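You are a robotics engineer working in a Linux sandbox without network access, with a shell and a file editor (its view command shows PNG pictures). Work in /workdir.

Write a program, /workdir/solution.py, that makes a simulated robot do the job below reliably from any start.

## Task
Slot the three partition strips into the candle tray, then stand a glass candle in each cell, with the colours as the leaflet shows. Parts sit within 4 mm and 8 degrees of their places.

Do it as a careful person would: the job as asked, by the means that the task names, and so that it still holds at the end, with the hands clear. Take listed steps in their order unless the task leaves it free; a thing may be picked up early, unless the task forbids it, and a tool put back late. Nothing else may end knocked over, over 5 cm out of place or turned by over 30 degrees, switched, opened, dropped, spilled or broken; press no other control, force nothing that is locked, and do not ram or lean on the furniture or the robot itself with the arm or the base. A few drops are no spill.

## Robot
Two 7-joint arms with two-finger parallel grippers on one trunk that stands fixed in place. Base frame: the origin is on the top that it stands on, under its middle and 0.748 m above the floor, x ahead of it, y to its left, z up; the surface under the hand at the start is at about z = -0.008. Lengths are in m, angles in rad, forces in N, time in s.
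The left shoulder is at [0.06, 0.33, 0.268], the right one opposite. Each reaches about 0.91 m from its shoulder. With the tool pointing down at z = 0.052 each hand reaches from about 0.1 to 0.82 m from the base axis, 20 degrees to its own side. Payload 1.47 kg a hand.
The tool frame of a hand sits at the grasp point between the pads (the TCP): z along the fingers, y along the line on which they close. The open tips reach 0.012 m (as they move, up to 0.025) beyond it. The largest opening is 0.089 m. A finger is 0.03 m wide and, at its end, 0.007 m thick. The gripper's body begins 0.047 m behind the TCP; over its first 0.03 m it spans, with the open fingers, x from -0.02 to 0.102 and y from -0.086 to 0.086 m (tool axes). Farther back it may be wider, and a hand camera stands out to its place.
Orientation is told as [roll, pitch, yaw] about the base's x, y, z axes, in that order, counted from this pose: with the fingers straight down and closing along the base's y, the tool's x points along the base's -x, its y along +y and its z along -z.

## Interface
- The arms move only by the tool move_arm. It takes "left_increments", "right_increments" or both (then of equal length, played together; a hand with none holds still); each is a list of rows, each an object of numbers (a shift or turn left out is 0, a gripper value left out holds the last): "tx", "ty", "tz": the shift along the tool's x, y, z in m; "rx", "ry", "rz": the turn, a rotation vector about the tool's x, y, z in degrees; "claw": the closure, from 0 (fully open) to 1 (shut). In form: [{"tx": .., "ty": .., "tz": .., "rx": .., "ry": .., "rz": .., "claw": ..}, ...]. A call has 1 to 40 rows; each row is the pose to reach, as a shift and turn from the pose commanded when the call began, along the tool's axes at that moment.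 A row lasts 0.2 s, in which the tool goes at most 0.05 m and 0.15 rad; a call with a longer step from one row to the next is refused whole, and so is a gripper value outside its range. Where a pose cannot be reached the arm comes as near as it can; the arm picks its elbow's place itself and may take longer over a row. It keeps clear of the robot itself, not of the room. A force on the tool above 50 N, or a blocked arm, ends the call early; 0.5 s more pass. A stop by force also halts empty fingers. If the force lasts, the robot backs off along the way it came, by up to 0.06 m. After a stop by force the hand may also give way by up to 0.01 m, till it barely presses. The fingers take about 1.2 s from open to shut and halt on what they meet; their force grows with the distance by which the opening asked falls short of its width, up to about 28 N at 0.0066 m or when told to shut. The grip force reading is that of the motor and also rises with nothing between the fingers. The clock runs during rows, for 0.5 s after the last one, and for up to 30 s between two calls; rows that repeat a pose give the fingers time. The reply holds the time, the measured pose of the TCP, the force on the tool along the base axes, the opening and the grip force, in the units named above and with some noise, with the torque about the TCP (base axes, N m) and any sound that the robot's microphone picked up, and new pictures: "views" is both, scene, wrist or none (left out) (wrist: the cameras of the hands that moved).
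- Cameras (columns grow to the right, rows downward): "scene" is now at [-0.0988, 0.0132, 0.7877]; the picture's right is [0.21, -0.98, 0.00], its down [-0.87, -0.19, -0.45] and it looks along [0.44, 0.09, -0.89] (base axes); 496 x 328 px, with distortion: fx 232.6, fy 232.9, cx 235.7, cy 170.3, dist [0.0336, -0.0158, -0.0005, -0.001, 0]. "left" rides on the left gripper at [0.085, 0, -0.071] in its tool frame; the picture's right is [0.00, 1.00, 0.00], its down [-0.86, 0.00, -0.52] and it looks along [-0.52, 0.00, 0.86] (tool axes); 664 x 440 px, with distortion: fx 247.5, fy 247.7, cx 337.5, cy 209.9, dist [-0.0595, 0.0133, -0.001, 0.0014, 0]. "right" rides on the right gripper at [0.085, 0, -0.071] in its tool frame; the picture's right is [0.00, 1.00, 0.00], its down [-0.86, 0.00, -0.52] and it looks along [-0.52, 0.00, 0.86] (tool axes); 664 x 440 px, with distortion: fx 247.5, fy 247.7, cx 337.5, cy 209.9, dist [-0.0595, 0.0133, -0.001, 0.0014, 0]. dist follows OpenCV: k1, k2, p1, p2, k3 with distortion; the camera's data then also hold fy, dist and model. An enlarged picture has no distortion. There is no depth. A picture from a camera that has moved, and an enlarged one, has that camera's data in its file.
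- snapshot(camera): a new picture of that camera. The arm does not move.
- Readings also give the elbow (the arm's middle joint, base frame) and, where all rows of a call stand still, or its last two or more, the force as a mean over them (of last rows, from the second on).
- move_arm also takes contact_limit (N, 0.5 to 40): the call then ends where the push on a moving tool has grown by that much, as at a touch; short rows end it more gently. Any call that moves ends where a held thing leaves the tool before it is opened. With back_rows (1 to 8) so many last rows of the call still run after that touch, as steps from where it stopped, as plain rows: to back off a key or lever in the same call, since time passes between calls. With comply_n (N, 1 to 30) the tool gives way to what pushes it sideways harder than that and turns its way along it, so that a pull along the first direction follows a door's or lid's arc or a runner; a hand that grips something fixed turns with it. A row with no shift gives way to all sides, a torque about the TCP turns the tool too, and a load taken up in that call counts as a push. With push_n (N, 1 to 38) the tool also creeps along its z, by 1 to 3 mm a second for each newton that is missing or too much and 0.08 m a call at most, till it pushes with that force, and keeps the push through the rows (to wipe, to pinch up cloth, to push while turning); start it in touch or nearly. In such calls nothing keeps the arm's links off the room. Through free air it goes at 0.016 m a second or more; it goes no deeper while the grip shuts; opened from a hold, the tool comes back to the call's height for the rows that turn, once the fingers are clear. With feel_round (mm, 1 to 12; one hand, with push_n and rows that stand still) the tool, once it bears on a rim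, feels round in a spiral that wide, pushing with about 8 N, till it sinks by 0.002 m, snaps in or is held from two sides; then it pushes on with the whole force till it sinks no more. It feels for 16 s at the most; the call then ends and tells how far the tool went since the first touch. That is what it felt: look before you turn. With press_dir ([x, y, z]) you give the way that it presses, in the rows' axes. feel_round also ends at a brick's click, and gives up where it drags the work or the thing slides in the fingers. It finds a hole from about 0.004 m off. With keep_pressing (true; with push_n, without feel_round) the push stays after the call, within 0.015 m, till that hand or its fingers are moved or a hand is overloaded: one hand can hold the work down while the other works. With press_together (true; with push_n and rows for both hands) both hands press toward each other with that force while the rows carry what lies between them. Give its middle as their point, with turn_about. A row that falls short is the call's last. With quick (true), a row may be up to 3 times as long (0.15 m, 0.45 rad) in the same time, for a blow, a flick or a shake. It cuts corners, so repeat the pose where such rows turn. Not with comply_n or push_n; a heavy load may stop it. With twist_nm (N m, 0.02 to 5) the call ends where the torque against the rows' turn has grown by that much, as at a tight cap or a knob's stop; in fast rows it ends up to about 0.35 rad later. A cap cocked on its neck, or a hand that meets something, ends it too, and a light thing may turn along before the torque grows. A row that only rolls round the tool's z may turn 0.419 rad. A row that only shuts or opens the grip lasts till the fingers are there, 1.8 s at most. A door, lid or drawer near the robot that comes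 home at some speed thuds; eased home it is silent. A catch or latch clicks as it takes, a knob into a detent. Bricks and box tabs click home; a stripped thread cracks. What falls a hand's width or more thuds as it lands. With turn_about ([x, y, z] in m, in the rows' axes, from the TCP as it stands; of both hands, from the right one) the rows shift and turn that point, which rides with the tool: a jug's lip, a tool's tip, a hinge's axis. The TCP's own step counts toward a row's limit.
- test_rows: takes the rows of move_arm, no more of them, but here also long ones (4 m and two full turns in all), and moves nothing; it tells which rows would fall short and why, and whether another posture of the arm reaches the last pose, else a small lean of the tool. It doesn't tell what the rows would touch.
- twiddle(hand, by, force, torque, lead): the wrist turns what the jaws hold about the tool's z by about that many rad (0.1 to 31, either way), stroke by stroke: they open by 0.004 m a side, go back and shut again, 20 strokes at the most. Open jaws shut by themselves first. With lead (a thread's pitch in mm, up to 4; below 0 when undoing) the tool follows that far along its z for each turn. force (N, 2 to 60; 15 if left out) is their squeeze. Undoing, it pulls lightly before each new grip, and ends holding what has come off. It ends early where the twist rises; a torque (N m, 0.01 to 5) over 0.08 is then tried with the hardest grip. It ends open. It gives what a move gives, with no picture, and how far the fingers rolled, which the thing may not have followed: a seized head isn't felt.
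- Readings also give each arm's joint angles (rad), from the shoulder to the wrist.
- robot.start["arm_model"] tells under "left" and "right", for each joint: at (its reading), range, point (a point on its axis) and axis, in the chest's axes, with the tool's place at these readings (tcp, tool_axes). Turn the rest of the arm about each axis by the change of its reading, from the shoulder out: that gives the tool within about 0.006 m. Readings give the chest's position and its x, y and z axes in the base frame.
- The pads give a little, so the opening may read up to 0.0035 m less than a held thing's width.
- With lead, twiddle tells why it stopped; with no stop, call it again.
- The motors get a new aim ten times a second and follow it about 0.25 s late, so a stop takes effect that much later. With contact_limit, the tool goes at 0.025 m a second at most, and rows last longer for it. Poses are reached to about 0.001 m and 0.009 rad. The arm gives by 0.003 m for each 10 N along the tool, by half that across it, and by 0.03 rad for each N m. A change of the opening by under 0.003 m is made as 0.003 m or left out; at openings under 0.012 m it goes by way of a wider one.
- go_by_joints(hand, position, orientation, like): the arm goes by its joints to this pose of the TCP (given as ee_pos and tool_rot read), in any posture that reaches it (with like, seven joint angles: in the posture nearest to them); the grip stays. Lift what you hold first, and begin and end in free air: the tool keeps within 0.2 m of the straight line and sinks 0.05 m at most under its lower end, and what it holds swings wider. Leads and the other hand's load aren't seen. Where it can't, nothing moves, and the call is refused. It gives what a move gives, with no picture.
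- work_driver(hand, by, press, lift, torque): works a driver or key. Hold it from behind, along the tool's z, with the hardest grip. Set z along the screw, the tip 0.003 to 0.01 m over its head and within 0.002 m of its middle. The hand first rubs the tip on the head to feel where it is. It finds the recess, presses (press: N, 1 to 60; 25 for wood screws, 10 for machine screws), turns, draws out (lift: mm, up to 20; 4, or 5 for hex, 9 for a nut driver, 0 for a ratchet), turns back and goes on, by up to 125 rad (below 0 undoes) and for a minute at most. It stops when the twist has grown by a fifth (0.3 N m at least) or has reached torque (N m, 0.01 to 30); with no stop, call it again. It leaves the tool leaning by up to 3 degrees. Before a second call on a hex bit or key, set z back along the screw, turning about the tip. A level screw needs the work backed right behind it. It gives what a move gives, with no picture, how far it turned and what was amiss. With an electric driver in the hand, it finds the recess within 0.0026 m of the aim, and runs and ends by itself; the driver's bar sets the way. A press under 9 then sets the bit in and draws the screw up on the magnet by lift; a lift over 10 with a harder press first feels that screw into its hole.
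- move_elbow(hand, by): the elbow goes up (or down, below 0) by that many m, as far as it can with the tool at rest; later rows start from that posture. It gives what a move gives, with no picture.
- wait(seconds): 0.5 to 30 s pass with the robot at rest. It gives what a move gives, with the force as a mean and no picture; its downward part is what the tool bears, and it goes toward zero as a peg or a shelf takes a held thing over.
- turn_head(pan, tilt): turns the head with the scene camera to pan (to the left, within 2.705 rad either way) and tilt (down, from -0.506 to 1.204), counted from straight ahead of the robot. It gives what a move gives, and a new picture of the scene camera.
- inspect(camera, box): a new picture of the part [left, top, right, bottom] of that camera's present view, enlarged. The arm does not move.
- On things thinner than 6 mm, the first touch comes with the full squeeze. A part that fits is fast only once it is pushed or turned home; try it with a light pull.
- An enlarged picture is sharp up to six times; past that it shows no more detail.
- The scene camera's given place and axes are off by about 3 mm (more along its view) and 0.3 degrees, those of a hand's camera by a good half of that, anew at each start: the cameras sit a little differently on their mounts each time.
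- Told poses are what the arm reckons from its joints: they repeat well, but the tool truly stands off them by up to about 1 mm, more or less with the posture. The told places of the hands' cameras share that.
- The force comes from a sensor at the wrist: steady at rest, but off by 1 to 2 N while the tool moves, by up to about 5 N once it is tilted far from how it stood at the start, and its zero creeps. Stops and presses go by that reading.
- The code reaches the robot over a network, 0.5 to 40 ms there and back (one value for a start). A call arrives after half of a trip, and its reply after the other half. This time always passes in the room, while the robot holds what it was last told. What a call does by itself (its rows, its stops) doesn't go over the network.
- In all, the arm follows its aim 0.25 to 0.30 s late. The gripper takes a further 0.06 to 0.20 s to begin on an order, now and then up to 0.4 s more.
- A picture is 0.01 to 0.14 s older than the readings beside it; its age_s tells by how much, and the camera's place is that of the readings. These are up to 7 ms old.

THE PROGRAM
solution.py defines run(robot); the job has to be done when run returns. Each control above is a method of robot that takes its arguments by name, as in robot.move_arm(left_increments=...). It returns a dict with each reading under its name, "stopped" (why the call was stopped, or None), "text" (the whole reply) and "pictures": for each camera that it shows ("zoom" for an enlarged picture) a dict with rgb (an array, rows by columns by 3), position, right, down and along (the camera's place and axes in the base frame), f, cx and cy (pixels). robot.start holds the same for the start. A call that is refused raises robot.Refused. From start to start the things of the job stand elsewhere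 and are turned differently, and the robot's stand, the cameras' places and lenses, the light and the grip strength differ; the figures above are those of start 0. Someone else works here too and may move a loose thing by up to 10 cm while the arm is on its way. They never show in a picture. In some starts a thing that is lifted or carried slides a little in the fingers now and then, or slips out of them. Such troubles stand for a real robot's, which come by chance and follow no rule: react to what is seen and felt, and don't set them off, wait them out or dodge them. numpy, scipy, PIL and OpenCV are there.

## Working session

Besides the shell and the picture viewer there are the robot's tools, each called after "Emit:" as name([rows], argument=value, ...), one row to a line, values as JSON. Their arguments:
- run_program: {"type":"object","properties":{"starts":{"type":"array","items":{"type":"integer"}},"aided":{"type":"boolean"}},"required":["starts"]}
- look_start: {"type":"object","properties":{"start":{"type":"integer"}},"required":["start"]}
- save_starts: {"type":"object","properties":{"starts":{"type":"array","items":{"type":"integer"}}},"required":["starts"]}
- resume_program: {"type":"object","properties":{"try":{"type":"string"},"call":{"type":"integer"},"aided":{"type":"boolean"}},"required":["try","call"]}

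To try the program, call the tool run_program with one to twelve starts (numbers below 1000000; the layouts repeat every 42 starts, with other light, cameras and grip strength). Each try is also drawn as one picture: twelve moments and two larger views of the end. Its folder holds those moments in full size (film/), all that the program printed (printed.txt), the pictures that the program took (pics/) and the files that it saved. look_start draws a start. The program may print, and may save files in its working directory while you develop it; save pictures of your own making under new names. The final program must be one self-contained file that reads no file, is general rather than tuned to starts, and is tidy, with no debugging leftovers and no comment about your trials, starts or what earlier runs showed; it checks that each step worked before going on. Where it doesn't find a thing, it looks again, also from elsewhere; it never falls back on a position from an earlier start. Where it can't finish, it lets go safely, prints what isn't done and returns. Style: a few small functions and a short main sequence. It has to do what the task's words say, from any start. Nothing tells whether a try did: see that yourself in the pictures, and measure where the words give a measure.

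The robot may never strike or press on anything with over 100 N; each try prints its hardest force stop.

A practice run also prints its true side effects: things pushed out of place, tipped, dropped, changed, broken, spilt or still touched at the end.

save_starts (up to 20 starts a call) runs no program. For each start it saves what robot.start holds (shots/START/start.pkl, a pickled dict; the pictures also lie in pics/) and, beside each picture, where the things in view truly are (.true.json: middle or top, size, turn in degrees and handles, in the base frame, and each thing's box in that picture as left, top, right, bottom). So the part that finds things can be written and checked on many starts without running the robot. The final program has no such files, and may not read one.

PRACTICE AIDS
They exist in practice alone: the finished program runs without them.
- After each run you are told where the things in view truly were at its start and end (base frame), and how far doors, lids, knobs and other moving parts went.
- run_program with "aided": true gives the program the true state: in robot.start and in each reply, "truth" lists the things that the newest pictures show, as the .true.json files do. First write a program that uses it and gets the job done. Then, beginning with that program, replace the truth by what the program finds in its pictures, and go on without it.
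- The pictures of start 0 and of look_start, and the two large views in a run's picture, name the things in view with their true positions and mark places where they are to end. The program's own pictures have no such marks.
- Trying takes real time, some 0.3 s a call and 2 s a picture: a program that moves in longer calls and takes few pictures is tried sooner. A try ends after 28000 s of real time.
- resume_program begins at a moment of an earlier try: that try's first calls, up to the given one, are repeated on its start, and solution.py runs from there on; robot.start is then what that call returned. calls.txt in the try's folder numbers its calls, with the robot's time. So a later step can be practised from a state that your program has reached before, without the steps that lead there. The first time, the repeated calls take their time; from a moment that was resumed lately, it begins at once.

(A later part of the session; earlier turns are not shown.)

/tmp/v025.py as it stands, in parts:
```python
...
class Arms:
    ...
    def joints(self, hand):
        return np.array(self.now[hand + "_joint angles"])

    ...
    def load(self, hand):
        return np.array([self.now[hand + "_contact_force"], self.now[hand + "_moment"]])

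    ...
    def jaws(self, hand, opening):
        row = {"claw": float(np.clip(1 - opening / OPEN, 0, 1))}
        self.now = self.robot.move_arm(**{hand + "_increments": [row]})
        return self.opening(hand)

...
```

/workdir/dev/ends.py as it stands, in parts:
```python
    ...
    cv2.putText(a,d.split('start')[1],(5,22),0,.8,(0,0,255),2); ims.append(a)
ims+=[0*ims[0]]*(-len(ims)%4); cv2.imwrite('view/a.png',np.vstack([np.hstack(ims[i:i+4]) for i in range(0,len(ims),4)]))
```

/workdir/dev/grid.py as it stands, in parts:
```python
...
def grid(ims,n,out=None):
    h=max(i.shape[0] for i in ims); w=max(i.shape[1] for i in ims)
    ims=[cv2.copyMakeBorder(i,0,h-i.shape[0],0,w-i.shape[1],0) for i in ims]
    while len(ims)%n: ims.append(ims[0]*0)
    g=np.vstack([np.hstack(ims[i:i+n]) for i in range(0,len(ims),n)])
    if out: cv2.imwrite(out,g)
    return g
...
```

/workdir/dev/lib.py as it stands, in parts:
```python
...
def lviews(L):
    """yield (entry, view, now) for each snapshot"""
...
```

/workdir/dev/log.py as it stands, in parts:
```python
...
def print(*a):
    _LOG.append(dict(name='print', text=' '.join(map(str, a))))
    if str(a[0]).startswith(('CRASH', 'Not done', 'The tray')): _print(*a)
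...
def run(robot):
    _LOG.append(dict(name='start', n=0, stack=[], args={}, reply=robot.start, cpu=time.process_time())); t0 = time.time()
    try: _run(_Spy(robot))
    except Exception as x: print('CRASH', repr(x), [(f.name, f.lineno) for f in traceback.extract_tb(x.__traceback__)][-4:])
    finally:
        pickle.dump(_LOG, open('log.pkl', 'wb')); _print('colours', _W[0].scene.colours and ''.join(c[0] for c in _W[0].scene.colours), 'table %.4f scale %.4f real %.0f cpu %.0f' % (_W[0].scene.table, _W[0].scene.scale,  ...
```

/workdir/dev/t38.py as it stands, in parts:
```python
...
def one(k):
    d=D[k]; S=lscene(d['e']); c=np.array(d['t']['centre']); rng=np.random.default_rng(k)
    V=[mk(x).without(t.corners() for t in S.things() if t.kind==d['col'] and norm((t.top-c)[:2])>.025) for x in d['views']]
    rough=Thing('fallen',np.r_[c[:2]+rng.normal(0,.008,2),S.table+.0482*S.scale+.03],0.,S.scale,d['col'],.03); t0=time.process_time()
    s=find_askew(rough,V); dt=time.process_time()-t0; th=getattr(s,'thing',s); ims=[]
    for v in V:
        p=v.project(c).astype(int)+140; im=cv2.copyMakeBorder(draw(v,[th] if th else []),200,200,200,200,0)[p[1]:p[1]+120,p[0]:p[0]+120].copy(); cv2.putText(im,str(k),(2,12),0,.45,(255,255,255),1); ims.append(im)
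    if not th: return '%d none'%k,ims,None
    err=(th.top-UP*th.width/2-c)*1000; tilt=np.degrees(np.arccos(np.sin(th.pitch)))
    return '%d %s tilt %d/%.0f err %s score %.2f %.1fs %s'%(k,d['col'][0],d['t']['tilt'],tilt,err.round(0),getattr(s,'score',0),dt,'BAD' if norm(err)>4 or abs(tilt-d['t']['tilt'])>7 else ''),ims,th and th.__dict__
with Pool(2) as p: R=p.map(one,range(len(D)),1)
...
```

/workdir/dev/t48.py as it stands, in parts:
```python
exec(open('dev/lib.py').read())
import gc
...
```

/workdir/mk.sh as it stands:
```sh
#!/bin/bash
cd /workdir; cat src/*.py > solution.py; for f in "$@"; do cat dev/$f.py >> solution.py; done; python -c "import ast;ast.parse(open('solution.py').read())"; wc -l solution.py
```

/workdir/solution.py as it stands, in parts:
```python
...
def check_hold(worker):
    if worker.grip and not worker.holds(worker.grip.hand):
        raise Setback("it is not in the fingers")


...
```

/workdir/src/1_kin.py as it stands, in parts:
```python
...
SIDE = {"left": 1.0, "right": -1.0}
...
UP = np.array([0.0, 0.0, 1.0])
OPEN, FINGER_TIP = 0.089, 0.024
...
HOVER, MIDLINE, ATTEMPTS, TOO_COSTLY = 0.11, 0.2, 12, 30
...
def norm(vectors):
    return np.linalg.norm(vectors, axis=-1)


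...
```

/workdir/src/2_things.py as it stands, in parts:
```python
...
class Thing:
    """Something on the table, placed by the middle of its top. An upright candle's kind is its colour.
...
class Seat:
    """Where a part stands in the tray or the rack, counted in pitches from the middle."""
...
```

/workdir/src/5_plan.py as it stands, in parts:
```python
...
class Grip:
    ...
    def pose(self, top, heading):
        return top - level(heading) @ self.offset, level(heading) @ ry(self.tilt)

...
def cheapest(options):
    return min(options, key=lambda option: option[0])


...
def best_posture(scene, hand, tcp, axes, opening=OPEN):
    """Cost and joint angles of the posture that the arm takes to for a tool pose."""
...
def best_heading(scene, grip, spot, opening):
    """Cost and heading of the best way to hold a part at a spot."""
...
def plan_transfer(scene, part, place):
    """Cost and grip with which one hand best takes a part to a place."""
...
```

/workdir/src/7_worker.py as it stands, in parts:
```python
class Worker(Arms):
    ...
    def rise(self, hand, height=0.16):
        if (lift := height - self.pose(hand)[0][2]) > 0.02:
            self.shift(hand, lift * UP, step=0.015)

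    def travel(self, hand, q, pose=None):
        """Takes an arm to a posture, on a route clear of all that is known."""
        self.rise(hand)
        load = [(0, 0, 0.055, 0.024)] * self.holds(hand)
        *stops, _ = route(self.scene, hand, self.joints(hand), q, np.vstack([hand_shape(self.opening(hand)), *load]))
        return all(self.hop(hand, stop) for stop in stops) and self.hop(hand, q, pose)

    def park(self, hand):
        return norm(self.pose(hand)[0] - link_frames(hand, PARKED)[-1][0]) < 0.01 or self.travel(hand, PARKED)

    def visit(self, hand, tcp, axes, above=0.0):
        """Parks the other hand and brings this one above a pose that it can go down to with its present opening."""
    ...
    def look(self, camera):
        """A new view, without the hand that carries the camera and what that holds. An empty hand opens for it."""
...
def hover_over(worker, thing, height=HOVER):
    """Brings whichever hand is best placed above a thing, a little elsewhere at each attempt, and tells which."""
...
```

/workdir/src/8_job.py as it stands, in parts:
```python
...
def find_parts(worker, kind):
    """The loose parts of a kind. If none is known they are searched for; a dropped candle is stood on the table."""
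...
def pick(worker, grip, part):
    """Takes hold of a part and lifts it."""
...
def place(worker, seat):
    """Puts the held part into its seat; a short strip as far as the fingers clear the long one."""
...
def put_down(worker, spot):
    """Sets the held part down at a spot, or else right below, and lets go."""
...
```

```bash
cd /workdir && cat > dev/x6.py <<'E'

# ---- dev: let strips fall on the way to the tray, and record views of them
_pack = pack
def pack(worker, seat):
    scene = worker.scene; rng = np.random.default_rng(int(abs(scene.table) * 1e8)); k = rng.integers(0, 5) // 3
    if len(scene.packed) < k:
        return _pack(worker, seat)
    at = []
    for kind in ['short', 'short', 'long'][:3 - k][::rng.choice([1, -1])]:
      try:
        target = Seat(kind, 'tray', 0, 0, np.pi / 2 * (kind == 'short')).place(scene.tray)
        _, grip, part = cheapest((*plan_transfer(scene, part, target), part) for part in find_parts(worker, kind))
        pick(worker, grip, part); hand = grip.hand
        tcp, axes = grip.pose(target.top + HOVER * UP, best_heading(scene, grip, target, 0.013)[1])
        q = best_posture(scene, hand, tcp, axes)[1]; share = rng.uniform(0.3, 1) ** 2
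        worker.travel(hand, worker.joints(hand) * (1 - share) + q * share); worker.grip = None
        worker.jaws(hand, 0.013); worker.robot.wait(seconds=2); worker.rise(hand, 0.26); worker.jaws(hand, OPEN)
        T = worker.robot.snapshot(camera=hand)['truth']
        C = [np.array(t['centre']) for t in T if t['name'].startswith(kind) and (t['tilt'] > 3 or t['centre'][2] > scene.table + .034) and all(norm(c - t['centre']) > .004 for c in at)]
        if not C: continue
        c = C[0]; at.append(c); print('DEV at', kind, c.tolist())
        rough = Thing('red', np.r_[c[:2] + rng.normal(0, .006, 2), scene.table + 0.05], 0.0, scene.scale)
        h = hover_over(worker, rough, HOVER + 0.02); tcp, axes = worker.aim[h]; worker.look(h)
        for step in ((0.06, 0, 0), (-0.05, 0.09, 0), (-0.05, -0.09, 0)):
            if worker.visit(h, tcp + axes @ step, axes): worker.look(h)
        print('DEV end')
      except Setback as x:
        print('DEV setback', x)
        if worker.grip: put_down(worker, worker.part)
    for hand in SIDE: worker.park(hand)
    worker.look('scene')
    raise RuntimeError('done')
E
./mk.sh x6 log; sed -i "s/\[(f.name, f.lineno) for f in traceback.extract_tb(x.__traceback__)\]\[-4:\])/[(f.name, f.lineno) for f in traceback.extract_tb(x.__traceback__) if 'done' not in str(x)][-4:])/" dev/log.py; ./mk.sh x6 log
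```

```text
1547 solution.py
1547 solution.py
```

Emit:
run_program(starts=[0,2,4,7,9,13,20,23,31,32], aided=true)

```text
start 0: the program ran to its end; ended at 206 s after 164 calls; force stops 0; side effects: none; picture: runs/034_start0/film.png
truly, at the start (base frame, m): candle tray middle [0.363, 0.043, 0.011], turned -18.0 degrees; long partition strip middle [0.284, 0.325, 0.021], turned -85.0 degrees; short partition strip middle [0.204, 0.318, 0.021], turned -85.0 degrees; short partition strip middle [0.244, 0.321, 0.021], turned -85.0 degrees; glass candle middle [0.378, -0.277, 0.026], turned 82.0 degrees; glass candle middle [0.181, 0.16, 0.026], turned -79.0 degrees; glass candle middle [0.291, -0.125, 0.026], turned 12.0 degrees; glass candle middle [0.288, -0.222, 0.026], turned 142.0 degrees; glass candle middle [0.485, -0.166, 0.026], turned 146.0 degrees; glass candle middle [0.193, -0.024, 0.026], turned 144.0 degrees; leaflet middle [0.603, 0.168, 0.128], turned -85.0 degrees; partition strip carton middle [0.75, -0.371, 0.066], turned -81.0 degrees
truly, at the end (base frame, m): candle tray middle [0.363, 0.043, 0.011], turned -18.0 degrees; long partition strip middle [0.351, 0.288, -0.007], turned -95.0 degrees; short partition strip middle [0.332, 0.239, 0.005], turned -99.0 degrees; short partition strip middle [0.244, 0.321, 0.021], turned -85.0 degrees; glass candle middle [0.378, -0.277, 0.026], turned 82.0 degrees; glass candle middle [0.181, 0.16, 0.026], turned -79.0 degrees; glass candle middle [0.291, -0.125, 0.026], turned 12.0 degrees; glass candle middle [0.288, -0.222, 0.026], turned 142.0 degrees; glass candle middle [0.485, -0.166, 0.026], turned 146.0 degrees; glass candle middle [0.193, -0.024, 0.026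], turned 144.0 degrees; partition strip carton middle [0.75, -0.371, 0.066], turned -81.0 degrees
CRASH RuntimeError('done') []
colours yrbybr table -0.0081 scale 1.0023 real 188 cpu 13

start 2: the program ran to its end; ended at 162 s after 131 calls; force stops 0; side effects: none; picture: runs/034_start2/film.png
truly, at the start (base frame, m): candle tray middle [0.275, 0.057, 0.017], turned -84.0 degrees; long partition strip middle [0.288, 0.297, 0.027], turned -91.0 degrees; short partition strip middle [0.208, 0.299, 0.027], turned -91.0 degrees; short partition strip middle [0.248, 0.298, 0.027], turned -91.0 degrees; glass candle middle [0.397, 0.024, 0.032], turned 123.0 degrees; glass candle middle [0.151, -0.223, 0.032], turned -155.0 degrees; glass candle middle [0.299, -0.177, 0.032], turned -146.0 degrees; glass candle middle [0.127, -0.012, 0.032], turned 144.0 degrees; glass candle middle [0.15, -0.098, 0.032], turned 71.0 degrees; glass candle middle [0.371, 0.263, 0.032], turned -75.0 degrees; leaflet middle [0.563, 0.052, 0.132], turned -95.0 degrees
truly, at the end (base frame, m): candle tray middle [0.275, 0.057, 0.017], turned -84.0 degrees; long partition strip middle [0.269, 0.272, 0.029], turned -91.0 degrees; short partition strip middle [0.225, 0.298, 0.031], turned -91.0 degrees; short partition strip middle [0.247, 0.298, 0.027], turned -91.0 degrees; glass candle middle [0.397, 0.024, 0.032], turned 123.0 degrees; glass candle middle [0.151, -0.223, 0.032], turned -155.0 degrees; glass candle middle [0.299, -0.177, 0.032], turned -146.0 degrees; glass candle middle [0.127, -0.012, 0.032], turned 144.0 degrees; glass candle middle [0.15, -0.098, 0.032], turned 71.0 degrees; glass candle middle [0.371, 0.263, 0.032], turned -75.0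 degrees; partition strip carton middle [0.67, -0.447, 0.065], turned -87.0 degrees
CRASH RuntimeError('done') []
colours yrbybr table -0.0017 scale 0.9967 real 149 cpu 13

start 4: the program ran to its end; ended at 228 s after 188 calls; force stops 0; side effects: none; picture: runs/034_start4/film.png
truly, at the start (base frame, m): candle tray middle [0.261, 0.003, 0.017], turned -105.0 degrees; long partition strip middle [0.324, 0.209, 0.027], turned -94.0 degrees; short partition strip middle [0.247, 0.215, 0.027], turned -94.0 degrees; short partition strip middle [0.286, 0.212, 0.027], turned -94.0 degrees; glass candle middle [0.307, -0.161, 0.032], turned 24.0 degrees; glass candle middle [0.251, -0.239, 0.032], turned 38.0 degrees; glass candle middle [0.373, -0.228, 0.032], turned -6.0 degrees; glass candle middle [0.474, -0.285, 0.032], turned -127.0 degrees; glass candle middle [0.4, -0.132, 0.032], turned -21.0 degrees; glass candle middle [0.407, -0.04, 0.032], turned 73.0 degrees; leaflet middle [0.561, -0.026, 0.122], turned -90.0 degrees
truly, at the end (base frame, m): candle tray middle [0.261, 0.003, 0.017], turned -105.0 degrees; long partition strip middle [0.319, 0.189, 0.041], turned -95.0 degrees; short partition strip middle [0.261, 0.013, 0.058], turned 169.0 degrees; short partition strip middle [0.288, 0.103, 0.02], turned 174.0 degrees; glass candle middle [0.307, -0.161, 0.032], turned 24.0 degrees; glass candle middle [0.251, -0.239, 0.032], turned 38.0 degrees; glass candle middle [0.373, -0.228, 0.032], turned -6.0 degrees; glass candle middle [0.474, -0.285, 0.032], turned -127.0 degrees; glass candle middle [0.4, -0.132, 0.032], turned -21.0 degrees; glass candle middle [0.407, -0.04, 0.032], turned 73.0 degrees; partition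 strip carton middle [0.672, -0.553, 0.066], turned -90.0 degrees
CRASH RuntimeError('done') []
colours yrbybr table -0.0010 scale 0.9571 real 208 cpu 13

start 7: the program ran to its end; ended at 180 s after 170 calls; force stops 0; side effects: none; picture: runs/034_start7/film.png
truly, at the start (base frame, m): candle tray middle [0.216, -0.343, 0.014], turned 83.0 degrees; long partition strip middle [0.108, -0.545, 0.024], turned 85.0 degrees; short partition strip middle [0.183, -0.551, 0.024], turned 85.0 degrees; short partition strip middle [0.146, -0.548, 0.024], turned 85.0 degrees; glass candle middle [0.105, 0.029, 0.028], turned 167.0 degrees; glass candle middle [0.263, -0.113, 0.028], turned 59.0 degrees; glass candle middle [0.068, -0.219, 0.028], turned -33.0 degrees; glass candle middle [0.346, 0.024, 0.028], turned 104.0 degrees; glass candle middle [0.28, -0.205, 0.028], turned 178.0 degrees; glass candle middle [0.366, -0.13, 0.028], turned -60.0 degrees
truly, at the end (base frame, m): candle tray middle [0.216, -0.343, 0.014], turned 83.0 degrees; long partition strip middle [0.11, -0.504, 0.017], turned 70.0 degrees; short partition strip middle [0.208, -0.476, 0.016], turned 146.0 degrees; short partition strip middle [0.146, -0.548, 0.024], turned 85.0 degrees; glass candle middle [0.105, 0.029, 0.028], turned 167.0 degrees; glass candle middle [0.263, -0.113, 0.028], turned 59.0 degrees; glass candle middle [0.068, -0.219, 0.028], turned -33.0 degrees; glass candle middle [0.346, 0.024, 0.028], turned 104.0 degrees; glass candle middle [0.28, -0.205, 0.028], turned 178.0 degrees; glass candle middle [0.366, -0.13, 0.028], turned -60.0 degrees
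CRASH RuntimeError('done') []
colours yrbybr table -0.0032 scale 0.9365 real 173 cpu 13

start 9: the program ran to its end; ended at 218 s after 168 calls; force stops 0; side effects: none; picture: runs/034_start9/film.png
truly, at the start (base frame, m): candle tray middle [0.394, 0.108, 0.017], turned -96.0 degrees; long partition strip middle [0.331, 0.318, 0.028], turned -94.0 degrees; short partition strip middle [0.247, 0.323, 0.028], turned -94.0 degrees; short partition strip middle [0.289, 0.32, 0.028], turned -94.0 degrees; glass candle middle [0.091, -0.192, 0.033], turned -108.0 degrees; glass candle middle [0.094, -0.076, 0.033], turned -76.0 degrees; glass candle middle [0.386, -0.04, 0.033], turned 101.0 degrees; glass candle middle [0.126, 0.023, 0.033], turned -41.0 degrees; glass candle middle [0.192, -0.112, 0.033], turned -37.0 degrees; glass candle middle [0.193, -0.232, 0.033], turned -105.0 degrees; leaflet middle [0.597, 0.2, 0.135], turned -94.0 degrees; partition strip carton middle [0.683, -0.44, 0.064], turned -90.0 degrees
truly, at the end (base frame, m): candle tray middle [0.395, 0.108, 0.017], turned -96.0 degrees; long partition strip middle [0.395, 0.108, 0.026], turned -96.0 degrees; short partition strip middle [0.376, 0.171, 0.047], turned -144.0 degrees; short partition strip middle [0.338, 0.262, 0.042], turned -125.0 degrees; glass candle middle [0.091, -0.192, 0.033], turned -108.0 degrees; glass candle middle [0.094, -0.076, 0.033], turned -76.0 degrees; glass candle middle [0.386, -0.04, 0.033], turned 101.0 degrees; glass candle middle [0.126, 0.023, 0.033], turned -41.0 degrees; glass candle middle [0.192, -0.112, 0.033], turned -37.0 degrees; glass candle middle [0.193, -0.232, 0.033], turned -105.0 degrees; partition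 strip carton middle [0.683, -0.44, 0.064], turned -90.0 degrees
CRASH RuntimeError('done') []
colours yrbybr table -0.0026 scale 1.0497 real 208 cpu 12

start 13: the program ran to its end; ended at 209 s after 148 calls; force stops 0; side effects: none; picture: runs/034_start13/film.png
truly, at the start (base frame, m): candle tray middle [0.179, 0.157, 0.018], turned 150.0 degrees; long partition strip middle [0.288, 0.349, 0.028], turned -94.0 degrees; short partition strip middle [0.21, 0.354, 0.028], turned -94.0 degrees; short partition strip middle [0.249, 0.352, 0.028], turned -94.0 degrees; glass candle middle [0.338, 0.108, 0.032], turned -124.0 degrees; glass candle middle [0.213, -0.032, 0.032], turned -171.0 degrees; glass candle middle [0.239, -0.251, 0.032], turned -85.0 degrees; glass candle middle [0.121, -0.023, 0.032], turned 116.0 degrees; glass candle middle [0.134, -0.149, 0.032], turned 175.0 degrees; glass candle middle [0.357, -0.067, 0.032], turned -177.0 degrees; leaflet middle [0.56, 0.022, 0.136], turned -87.0 degrees
truly, at the end (base frame, m): candle tray middle [0.179, 0.157, 0.018], turned 150.0 degrees; long partition strip middle [0.179, 0.157, 0.026], turned -30.0 degrees; short partition strip middle [0.227, 0.325, 0.029], turned -94.0 degrees; short partition strip middle [0.25, 0.352, 0.028], turned -94.0 degrees; glass candle middle [0.338, 0.108, 0.032], turned -124.0 degrees; glass candle middle [0.213, -0.032, 0.032], turned -171.0 degrees; glass candle middle [0.239, -0.251, 0.032], turned -85.0 degrees; glass candle middle [0.121, -0.023, 0.032], turned 116.0 degrees; glass candle middle [0.134, -0.149, 0.032], turned 175.0 degrees; glass candle middle [0.357, -0.067, 0.032], turned -177.0 degrees; partition strip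 carton middle [0.642, -0.41, 0.065], turned -90.0 degrees
CRASH RuntimeError('done') []
colours yrbybr table -0.0002 scale 0.9654 real 200 cpu 12

start 20: the program ran to its end; ended at 214 s after 181 calls; force stops 0; side effects: none; picture: runs/034_start20/film.png
truly, at the start (base frame, m): candle tray middle [0.263, -0.029, 0.013], turned -115.0 degrees; long partition strip middle [0.309, 0.232, 0.023], turned -89.0 degrees; short partition strip middle [0.229, 0.231, 0.023], turned -89.0 degrees; short partition strip middle [0.269, 0.232, 0.023], turned -89.0 degrees; glass candle middle [0.109, -0.189, 0.028], turned -134.0 degrees; glass candle middle [0.233, -0.199, 0.028], turned 150.0 degrees; glass candle middle [0.119, 0.016, 0.028], turned -83.0 degrees; glass candle middle [0.414, 0.094, 0.028], turned -79.0 degrees; glass candle middle [0.253, -0.362, 0.028], turned -5.0 degrees; glass candle middle [0.301, -0.278, 0.028], turned -99.0 degrees; leaflet middle [0.599, 0.05, 0.131], turned -86.0 degrees; partition strip carton middle [0.722, -0.496, 0.064], turned -85.0 degrees
truly, at the end (base frame, m): candle tray middle [0.263, -0.029, 0.013], turned -115.0 degrees; long partition strip middle [0.348, 0.118, 0.015], turned -109.0 degrees; short partition strip middle [0.283, 0.023, 0.023], turned -69.0 degrees; short partition strip middle [0.283, 0.1, -0.005], turned -6.0 degrees; glass candle middle [0.109, -0.189, 0.028], turned -134.0 degrees; glass candle middle [0.233, -0.199, 0.028], turned 150.0 degrees; glass candle middle [0.119, 0.016, 0.028], turned -83.0 degrees; glass candle middle [0.414, 0.094, 0.028], turned -79.0 degrees; glass candle middle [0.253, -0.362, 0.028], turned -5.0 degrees; glass candle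 middle [0.301, -0.278, 0.028], turned -99.0 degrees; partition strip carton middle [0.722, -0.496, 0.064], turned -85.0 degrees
CRASH RuntimeError('done') []
colours yrbybr table -0.0058 scale 1.0043 real 202 cpu 12

start 23: the program ran to its end; ended at 185 s after 147 calls; force stops 0; side effects: none; picture: runs/034_start23/film.png
truly, at the start (base frame, m): candle tray middle [0.224, -0.053, 0.017], turned 96.0 degrees; long partition strip middle [0.269, 0.231, 0.027], turned -83.0 degrees; short partition strip middle [0.194, 0.222, 0.027], turned -83.0 degrees; short partition strip middle [0.231, 0.226, 0.027], turned -83.0 degrees; glass candle middle [0.468, -0.265, 0.031], turned 137.0 degrees; glass candle middle [0.439, -0.028, 0.031], turned -153.0 degrees; glass candle middle [0.301, -0.243, 0.031], turned 163.0 degrees; glass candle middle [0.155, 0.082, 0.031], turned -99.0 degrees; glass candle middle [0.236, -0.296, 0.031], turned -74.0 degrees; glass candle middle [0.348, -0.354, 0.031], turned 29.0 degrees; leaflet middle [0.586, 0.073, 0.135], turned -82.0 degrees; partition strip carton middle [0.756, -0.451, 0.067], turned -79.0 degrees
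truly, at the end (base frame, m): candle tray middle [0.224, -0.053, 0.017], turned 96.0 degrees; long partition strip middle [0.224, -0.053, 0.025], turned -84.0 degrees; short partition strip middle [0.211, 0.083, 0.015], turned -45.0 degrees; short partition strip middle [0.237, 0.197, 0.04], turned -93.0 degrees; glass candle middle [0.468, -0.265, 0.031], turned 137.0 degrees; glass candle middle [0.439, -0.028, 0.031], turned -153.0 degrees; glass candle middle [0.301, -0.243, 0.031], turned 163.0 degrees; glass candle middle [0.155, 0.082, 0.031], turned -99.0 degrees; glass candle middle [0.236, -0.296, 0.031], turned -74.0 degrees; glass candle middle [0.348, -0.354, 0.031], turned 29.0 degrees; partition strip carton middle [0.756, -0.451, 0.067], turned -79.0 degrees
CRASH RuntimeError('done') []
colours yrbybr table -0.0009 scale 0.9302 real 188 cpu 12

start 31: the program ran to its end; ended at 214 s after 188 calls; force stops 0; side effects: none; picture: runs/034_start31/film.png
truly, at the start (base frame, m): candle tray middle [0.257, -0.018, 0.012], turned -81.0 degrees; long partition strip middle [0.285, 0.261, 0.023], turned -83.0 degrees; short partition strip middle [0.202, 0.251, 0.023], turned -83.0 degrees; short partition strip middle [0.244, 0.256, 0.023], turned -83.0 degrees; glass candle middle [0.194, -0.289, 0.028], turned -49.0 degrees; glass candle middle [0.132, -0.047, 0.028], turned 22.0 degrees; glass candle middle [0.394, 0.007, 0.028], turned -93.0 degrees; glass candle middle [0.364, -0.245, 0.028], turned -150.0 degrees; glass candle middle [0.238, -0.174, 0.028], turned -118.0 degrees; glass candle middle [0.391, -0.12, 0.028], turned -155.0 degrees; leaflet middle [0.583, 0.046, 0.136], turned -74.0 degrees
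truly, at the end (base frame, m): candle tray middle [0.257, -0.018, 0.012], turned -81.0 degrees; long partition strip middle [0.325, 0.214, 0.005], turned -83.0 degrees; short partition strip middle [0.222, 0.195, 0.037], turned -53.0 degrees; short partition strip middle [0.276, 0.115, -0.006], turned 3.0 degrees; glass candle middle [0.194, -0.289, 0.028], turned -49.0 degrees; glass candle middle [0.132, -0.047, 0.028], turned 22.0 degrees; glass candle middle [0.394, 0.007, 0.028], turned -93.0 degrees; glass candle middle [0.364, -0.245, 0.028], turned -150.0 degrees; glass candle middle [0.238, -0.174, 0.028], turned -118.0 degrees; glass candle middle [0.391, -0.12, 0.028], turned -155.0 degrees; partition strip carton middle [0.767, -0.422, 0.064], turned -79.0 degrees
CRASH RuntimeError('done') []
colours yrbybr table -0.0064 scale 1.0317 real 201 cpu 11

start 32: the program ran to its end; ended at 189 s after 170 calls; force stops 0; side effects: none; picture: runs/034_start32/film.png
truly, at the start (base frame, m): candle tray middle [0.211, 0.083, 0.019], turned 164.0 degrees; long partition strip middle [0.291, 0.283, 0.029], turned -93.0 degrees; short partition strip middle [0.21, 0.288, 0.029], turned -93.0 degrees; short partition strip middle [0.25, 0.286, 0.029], turned -93.0 degrees; glass candle middle [0.187, -0.2, 0.034], turned -155.0 degrees; glass candle middle [0.345, -0.08, 0.034], turned -32.0 degrees; glass candle middle [0.437, -0.242, 0.034], turned -16.0 degrees; glass candle middle [0.329, -0.219, 0.034], turned 42.0 degrees; glass candle middle [0.102, -0.202, 0.034], turned 37.0 degrees; glass candle middle [0.187, -0.113, 0.034], turned 176.0 degrees; leaflet middle [0.577, 0.088, 0.139], turned -80.0 degrees; partition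 strip carton middle [0.647, -0.474, 0.072], turned -89.0 degrees
truly, at the end (base frame, m): candle tray middle [0.211, 0.083, 0.019], turned 164.0 degrees; long partition strip middle [0.226, 0.118, 0.032], turned -169.0 degrees; short partition strip middle [0.153, 0.085, 0.029], turned -35.0 degrees; short partition strip middle [0.268, 0.234, 0.021], turned -98.0 degrees; glass candle middle [0.187, -0.2, 0.034], turned -155.0 degrees; glass candle middle [0.345, -0.08, 0.034], turned -32.0 degrees; glass candle middle [0.437, -0.242, 0.034], turned -16.0 degrees; glass candle middle [0.329, -0.219, 0.034], turned 42.0 degrees; glass candle middle [0.102, -0.202, 0.034], turned 37.0 degrees; glass candle middle [0.187, -0.113, 0.034], turned 176.0 degrees; partition strip carton middle [0.647, -0.474, 0.072], turned -89.0 degrees
CRASH RuntimeError('done') []
colours yrbybr table -0.0005 scale 1.0077 real 181 cpu 10
```

```bash
cd /workdir && ./mk.sh && cat > dev/t49.py <<'E'
exec(open('dev/lib.py').read())
D=[]; ims=[]
for f in sorted(glob.glob('runs/034*/log.pkl')):
    L=pickle.load(open(f,'rb')); V={id(e):(v,now) for e,v,now in lviews(L)}; cur=None
    for e in L:
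        if e['name']=='print':
            if e['text'].startswith('DEV at'): _,_,kind,c=e['text'].split(' ',3); cur=dict(run=f.split('/')[1],kind=kind,c=np.array(eval(c)),views=[])
            elif cur and e['text'].startswith('DEV end'): D.append(cur); cur=None
        elif cur and id(e) in V:
            cur['views'].append(V[id(e)][0]); cur['e']={k:x for k,x in e.items() if k!='reply'}
            cur.setdefault('true',min(e['reply']['truth'],key=lambda t:norm(t['centre']-cur['c'])))
pickle.dump(D,open('dev/sdrops.pkl','wb'))
for i,d in enumerate(D):
    v=d['views'][0]; im=v.rgb[10:270,180:500,::-1].copy(); cv2.putText(im,'%d %s tilt %d'%(i,d['kind'],d['true']['tilt']),(4,16),0,.55,(0,0,255),2); ims.append(im)
grid(ims,6,'view/a.png'); print(len(D))
E
python dev/t49.py
```

```text
1483 solution.py
22
```

View /workdir/view/a.png

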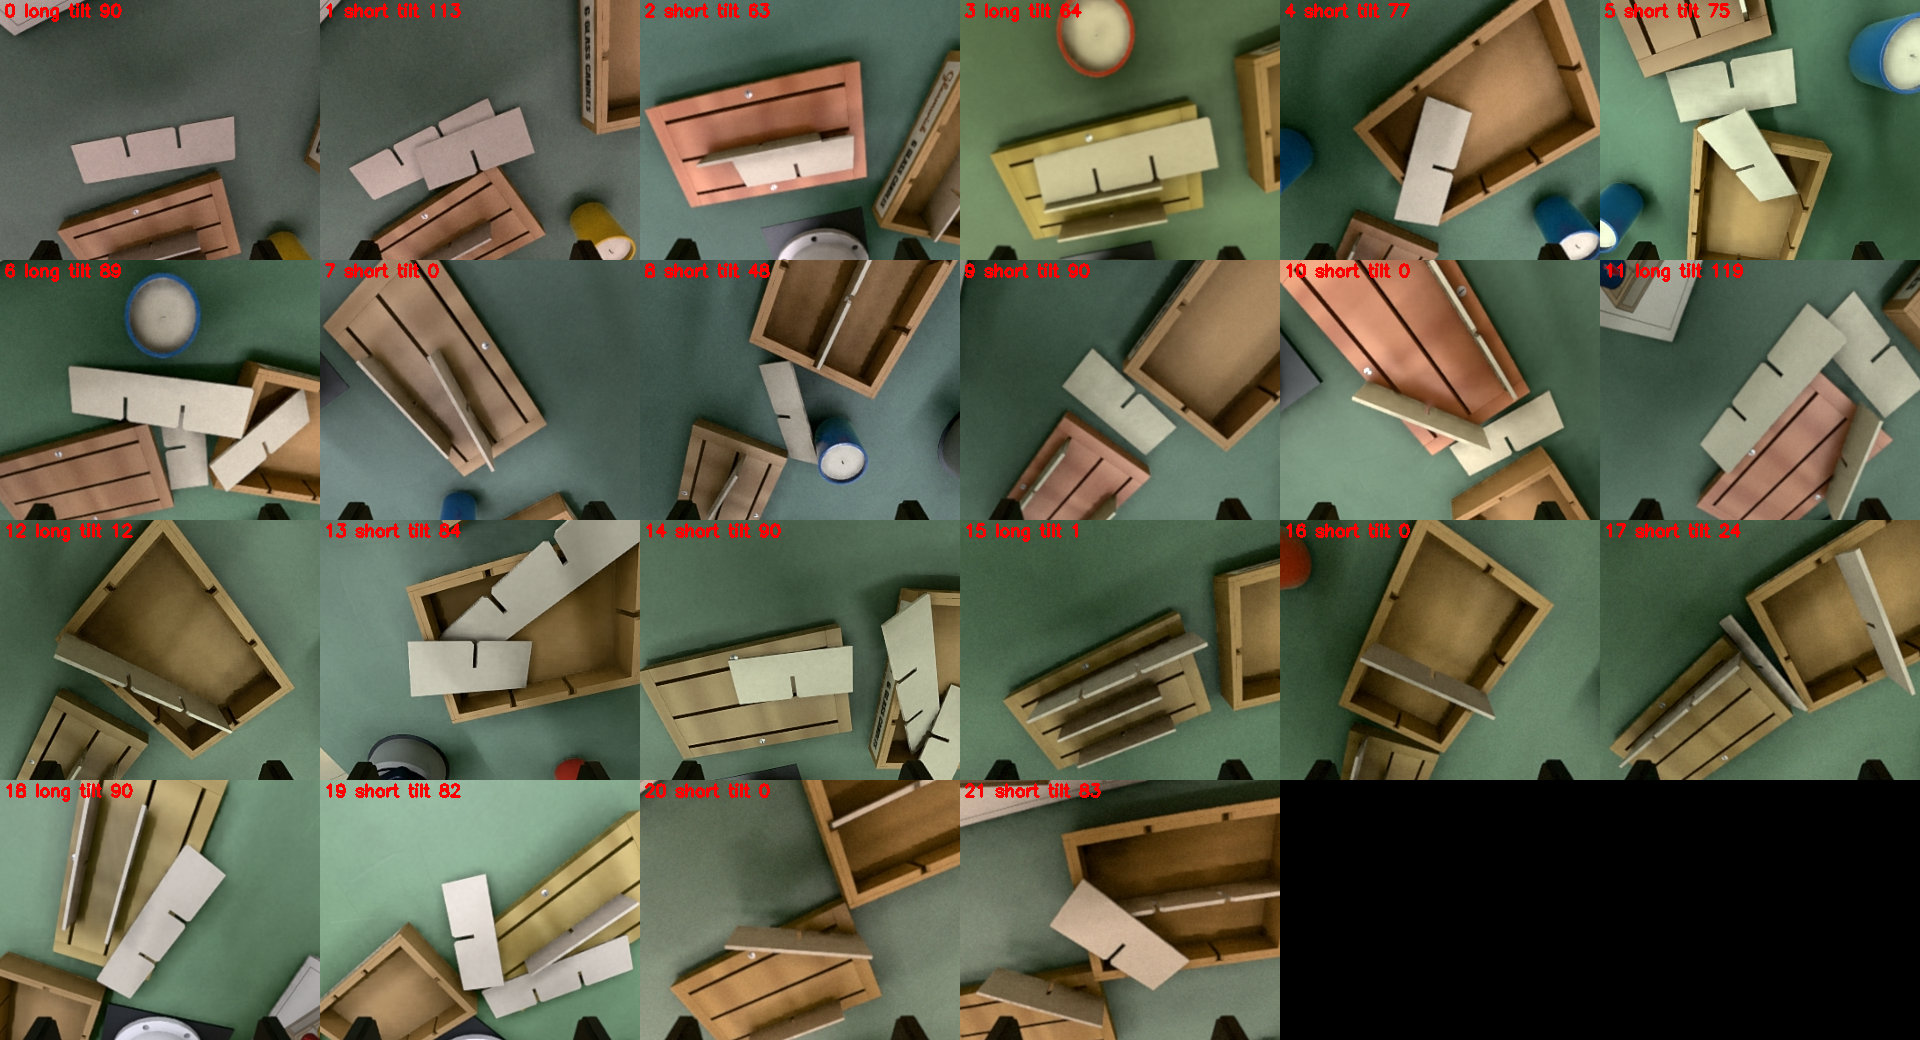

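```bash
cd /workdir && ./mk.sh && python - <<'E'
import ast,re
s=open('solution.py').read(); t=ast.parse(s)
names=[n.name for n in ast.walk(t) if isinstance(n,(ast.FunctionDef,ast.ClassDef))]+[n.id for a in t.body if isinstance(a,ast.Assign) for x in a.targets for n in ast.walk(x) if isinstance(n,ast.Name)]+[a.asname or a.name for n in t.body if isinstance(n,(ast.Import,ast.ImportFrom)) for a in n.names]
print('unused',[n for n in set(names) if len(re.findall(r'\b%s\b'%n,s))<2])
for f in ast.walk(t):
    if isinstance(f,ast.FunctionDef):
        st={n.id for n in ast.walk(f) if isinstance(n,ast.Name) and isinstance(n.ctx,ast.Store)}|{a.arg for a in f.args.args}; ld={n.id for n in ast.walk(f) if isinstance(n,ast.Name) and isinstance(n.ctx,ast.Load)}
        if st-ld-{'_','self'}: print(f.name,st-ld-{'_','self'})
print(sorted(((f.end_lineno-f.lineno+1,f.name) for f in ast.walk(t) if isinstance(f,ast.FunctionDef)),reverse=True)[:8])
E
awk 'length>120' solution.py; grep -n "#\|print(\|open(\|truth\|sleep" solution.py
cat > dev/x7.py <<'E'

# ---- dev: let one strip fall on the way
_place, _dropped = place, []
def place(worker, seat):
    scene, grip = worker.scene, worker.grip; hand = grip.hand; rng = np.random.default_rng(int(abs(scene.table) * 1e8))
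    if not _dropped and len(scene.packed) == rng.integers(0, 3):
        _dropped.append(1); target = seat.place(scene.tray)
        tcp, axes = grip.pose(target.top + HOVER * UP, best_heading(scene, grip, target, 0.013)[1])
        q = best_posture(scene, hand, tcp, axes)[1]; share = rng.uniform(0.3, 1)
        worker.travel(hand, worker.joints(hand) * (1 - share) + q * share)
        worker.jaws(hand, 0.013); worker.jaws(hand, 0.0); print('DEV dropped', seat); check_hold(worker)
    _place(worker, seat)
E
./mk.sh x7 log
```

```text
1483 solution.py
unused ['__lt__', 'run', '__bool__', '__str__']
[(33, 'approach'), (24, 'lower'), (23, 'postures'), (22, 'align'), (21, 'pick'), (21, 'find_leaflet'), (19, 'route'), (18, 'find_askew')]
11:# Shapes at scale 1, in m. The true scale is measured.
24:# Mixes of red, green and blue in which each thing's top stands out.
28:# The robot's build.
46:# How the work is gone about.
57:# ---------------------------------------------------------------- kinematics
189:# -------------------------------------------------------------------- things
300:# -------------------------------------------------------------------- vision
451:    if thing.kind in STRIPS:  # the light decides whether a side's top or its foot shows
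708:# --------------------------------------------------------------------- scene
839:# ------------------------------------------------------------------ planning
1010:# -------------------------------------------------------------------- motion
1126:# ------------------------------------------------------------------- looking
1266:# ------------------------------------------------------------------ handling
1465:            print("Trying again:", *details, setback)
1475:        return print("Not done: nothing is packed.")
1483:    print("Not done: " + ", ".join(map(str, seats)) if seats else "The tray is packed.")
1527 solution.py
```

Emit:
run_program(starts=[0,4,9,20], aided=true)

```text
start 0: the program ran to its end; ended at 797 s after 553 calls; force stops 0; side effects: none; picture: runs/035_start0/film.png
truly, at the start (base frame, m): candle tray middle [0.363, 0.043, 0.011], turned -18.0 degrees; long partition strip middle [0.284, 0.325, 0.021], turned -85.0 degrees; short partition strip middle [0.204, 0.318, 0.021], turned -85.0 degrees; short partition strip middle [0.244, 0.321, 0.021], turned -85.0 degrees; glass candle middle [0.378, -0.277, 0.026], turned 82.0 degrees; glass candle middle [0.181, 0.16, 0.026], turned -79.0 degrees; glass candle middle [0.291, -0.125, 0.026], turned 12.0 degrees; glass candle middle [0.288, -0.222, 0.026], turned 142.0 degrees; glass candle middle [0.485, -0.166, 0.026], turned 146.0 degrees; glass candle middle [0.193, -0.024, 0.026], turned 144.0 degrees; leaflet middle [0.603, 0.168, 0.128], turned -85.0 degrees; partition strip carton middle [0.75, -0.371, 0.066], turned -81.0 degrees
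truly, at the end (base frame, m): candle tray middle [0.359, 0.044, 0.011], turned -17.0 degrees; long partition strip middle [0.36, 0.045, 0.019], turned 163.0 degrees; short partition strip middle [0.386, 0.037, 0.019], turned 73.0 degrees; short partition strip middle [0.267, 0.324, 0.013], turned -85.0 degrees; glass candle middle [0.378, -0.277, 0.026], turned 82.0 degrees; glass candle middle [0.181, 0.16, 0.026], turned -79.0 degrees; glass candle middle [0.291, -0.125, 0.026], turned 12.0 degrees; glass candle middle [0.288, -0.222, 0.026], turned 142.0 degrees; glass candle middle [0.485, -0.166, 0.026], turned 146.0 degrees; glass candle middle [0.193, -0.024, 0.026], turned 144.0 degrees; partition strip carton middle [0.75, -0.371, 0.066], turned -81.0 degrees
Not done: short strip at (0.5, 0), yellow candle at (0, 0.5), red candle at (-1, 0.5), blue candle at (1, 0.5), yellow candle at (0, -0.5), blue candle at (-1, -0.5), red candle at (1, -0.5)
colours yrbybr table -0.0083 scale 1.0026 real 742 cpu 46

start 4: the program ran to its end; ended at 452 s after 348 calls; force stops 0; side effects: none; picture: runs/035_start4/film.png
truly, at the start (base frame, m): candle tray middle [0.261, 0.003, 0.017], turned -105.0 degrees; long partition strip middle [0.324, 0.209, 0.027], turned -94.0 degrees; short partition strip middle [0.247, 0.215, 0.027], turned -94.0 degrees; short partition strip middle [0.286, 0.212, 0.027], turned -94.0 degrees; glass candle middle [0.307, -0.161, 0.032], turned 24.0 degrees; glass candle middle [0.251, -0.239, 0.032], turned 38.0 degrees; glass candle middle [0.373, -0.228, 0.032], turned -6.0 degrees; glass candle middle [0.474, -0.285, 0.032], turned -127.0 degrees; glass candle middle [0.4, -0.132, 0.032], turned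 -21.0 degrees; glass candle middle [0.407, -0.04, 0.032], turned 73.0 degrees; leaflet middle [0.561, -0.026, 0.122], turned -90.0 degrees
truly, at the end (base frame, m): candle tray middle [0.261, 0.003, 0.017], turned -105.0 degrees; long partition strip middle [0.303, 0.129, 0.052], turned -99.0 degrees; short partition strip middle [0.247, 0.215, 0.027], turned -94.0 degrees; short partition strip middle [0.286, 0.212, 0.027], turned -94.0 degrees; glass candle middle [0.307, -0.161, 0.032], turned 24.0 degrees; glass candle middle [0.251, -0.239, 0.032], turned 38.0 degrees; glass candle middle [0.373, -0.228, 0.032], turned -6.0 degrees; glass candle middle [0.474, -0.285, 0.032], turned -127.0 degrees; glass candle middle [0.4, -0.132, 0.032], turned -21.0 degrees; glass candle middle [0.407, -0.04, 0.032], turned 73.0 degrees; partition strip carton middle [0.672, -0.553, 0.066], turned -90.0 degrees
Not done: long strip at (0, 0), short strip at (-0.5, 0), short strip at (0.5, 0), yellow candle at (0, 0.5), red candle at (-1, 0.5), blue candle at (1, 0.5), yellow candle at (0, -0.5), blue candle at (-1, -0.5), red candle at (1, -0.5)
colours yrbybr table -0.0010 scale 0.9570 real 390 cpu 38

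start 9: the program ran to its end; ended at 565 s after 437 calls; force stops 0; side effects: none; picture: runs/035_start9/film.png
truly, at the start (base frame, m): candle tray middle [0.394, 0.108, 0.017], turned -96.0 degrees; long partition strip middle [0.331, 0.318, 0.028], turned -94.0 degrees; short partition strip middle [0.247, 0.323, 0.028], turned -94.0 degrees; short partition strip middle [0.289, 0.32, 0.028], turned -94.0 degrees; glass candle middle [0.091, -0.192, 0.033], turned -108.0 degrees; glass candle middle [0.094, -0.076, 0.033], turned -76.0 degrees; glass candle middle [0.386, -0.04, 0.033], turned 101.0 degrees; glass candle middle [0.126, 0.023, 0.033], turned -41.0 degrees; glass candle middle [0.192, -0.112, 0.033], turned -37.0 degrees; glass candle middle [0.193, -0.232, 0.033], turned -105.0 degrees; leaflet middle [0.597, 0.2, 0.135], turned -94.0 degrees; partition strip carton middle [0.683, -0.44, 0.064], turned -90.0 degrees
truly, at the end (base frame, m): candle tray middle [0.395, 0.108, 0.017], turned -96.0 degrees; long partition strip middle [0.395, 0.109, 0.026], turned -96.0 degrees; short partition strip middle [0.371, 0.23, 0.025], turned -162.0 degrees; short partition strip middle [0.392, 0.08, 0.026], turned 174.0 degrees; glass candle middle [0.091, -0.192, 0.033], turned -108.0 degrees; glass candle middle [0.094, -0.076, 0.033], turned -76.0 degrees; glass candle middle [0.386, -0.04, 0.033], turned 101.0 degrees; glass candle middle [0.126, 0.023, 0.033], turned -41.0 degrees; glass candle middle [0.192, -0.112, 0.033], turned -37.0 degrees; glass candle middle [0.193, -0.232, 0.033], turned -105.0 degrees; partition strip carton middle [0.683, -0.44, 0.064], turned -90.0 degrees
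Not done: short strip at (0.5, 0), yellow candle at (0, 0.5), red candle at (-1, 0.5), blue candle at (1, 0.5), yellow candle at (0, -0.5), blue candle at (-1, -0.5), red candle at (1, -0.5)
colours yrbybr table -0.0020 scale 1.0478 real 527 cpu 45

start 20: the program ran to its end; ended at 602 s after 439 calls; force stops 0; side effects: none; picture: runs/035_start20/film.png
truly, at the start (base frame, m): candle tray middle [0.263, -0.029, 0.013], turned -115.0 degrees; long partition strip middle [0.309, 0.232, 0.023], turned -89.0 degrees; short partition strip middle [0.229, 0.231, 0.023], turned -89.0 degrees; short partition strip middle [0.269, 0.232, 0.023], turned -89.0 degrees; glass candle middle [0.109, -0.189, 0.028], turned -134.0 degrees; glass candle middle [0.233, -0.199, 0.028], turned 150.0 degrees; glass candle middle [0.119, 0.016, 0.028], turned -83.0 degrees; glass candle middle [0.414, 0.094, 0.028], turned -79.0 degrees; glass candle middle [0.253, -0.362, 0.028], turned -5.0 degrees; glass candle middle [0.301, -0.278, 0.028], turned -99.0 degrees; leaflet middle [0.599, 0.05, 0.131], turned -86.0 degrees; partition strip carton middle [0.722, -0.496, 0.064], turned -85.0 degrees
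truly, at the end (base frame, m): candle tray middle [0.263, -0.029, 0.013], turned -115.0 degrees; long partition strip middle [0.263, -0.029, 0.021], turned -115.0 degrees; short partition strip middle [0.257, 0.021, 0.041], turned -35.0 degrees; short partition strip middle [0.252, -0.054, 0.021], turned 155.0 degrees; glass candle middle [0.109, -0.189, 0.028], turned -134.0 degrees; glass candle middle [0.233, -0.199, 0.028], turned 150.0 degrees; glass candle middle [0.119, 0.016, 0.028], turned -83.0 degrees; glass candle middle [0.414, 0.094, 0.028], turned -79.0 degrees; glass candle middle [0.253, -0.362, 0.028], turned -5.0 degrees; glass candle middle [0.301, -0.278, 0.028], turned -99.0 degrees; partition strip carton middle [0.722, -0.496, 0.064], turned -85.0 degrees
Not done: short strip at (0.5, 0), yellow candle at (0, 0.5), red candle at (-1, 0.5), blue candle at (1, 0.5), yellow candle at (0, -0.5), blue candle at (-1, -0.5), red candle at (1, -0.5)
colours yrbybr table -0.0060 scale 1.0049 real 544 cpu 43
```

```bash
cd /workdir && cat mk.sh && ./mk.sh && wc -l solution.py && diff -r src bak/src033 && echo same && tail -n 60 solution.py && grep -n -i -E "truth|open\(|pickle|imwrite|x7|debug" solution.py
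```

```text
#!/bin/bash
cd /workdir; cat src/*.py > solution.py; for f in "$@"; do cat dev/$f.py >> solution.py; done; python -c "import ast;ast.parse(open('solution.py').read())"; wc -l solution.py
1483 solution.py
1483 solution.py
same
    scene.forget(part)
    glance(worker, hover_over(worker, part))
    raise Setback("no hand can take it there")


def stand_up(worker, candle):
    """Stands a fallen candle on a free spot; one with its wax down is first laid flat."""
    candle = examine(worker, candle)
    if candle and candle.kind == "fallen":
        _, before, after, spot = plan_righting(worker.scene, candle)
        if not before:
            make_room(worker, candle)
        pick(worker, before, candle)
        worker.grip, worker.part = after, spot
        put_down(worker, spot)


def pack(worker, seat):
    """Fetches the handiest part for a seat and puts it in, unless an earlier attempt turns out to have done so."""
    scene = worker.scene
    if not (seat in scene.tried and is_seated(worker, seat, hover_over(worker, seat.place(scene.tray)))):
        _, grip, part = cheapest((*plan_transfer(scene, part, seat.place(scene.tray)), part)
                                 for part in find_parts(worker, seat.kind))
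        if not grip:
            make_room(worker, part)
        pick(worker, grip, part)
        scene.tried.append(seat)
        place(worker, seat)
        if not is_seated(worker, seat, grip.hand):
            raise Setback("it isn't seen in its seat")
    scene.packed.append(seat)


def persist(step, worker, *details):
    """Tries a step several times, and tells whether it worked."""
    for attempt in range(ATTEMPTS):
        worker.attempt = attempt
        try:
            step(worker, *details)
            return True
        except (Setback, worker.robot.Refused) as setback:
            print("Trying again:", *details, setback)
            if worker.grip:
                put_down(worker, worker.part)
    return False


def run(robot):
    worker = Worker(robot)
    get_ready(worker)
    if not persist(learn_job, worker):
        return print("Not done: nothing is packed.")
    seats = [Seat("long", "tray", 0, 0),
             Seat("short", "tray", -0.5, 0, np.pi / 2), Seat("short", "tray", 0.5, 0, np.pi / 2)]
    seats += [Seat(colour, "tray", *cell) for colour, cell in zip(worker.scene.colours, CELLS)]
    while seats and persist(pack, worker, seats[0]):
        seats.pop(0)
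    for hand in SIDE:
        worker.park(hand)
    print("Not done: " + ", ".join(map(str, seats)) if seats else "The tray is packed.")
```

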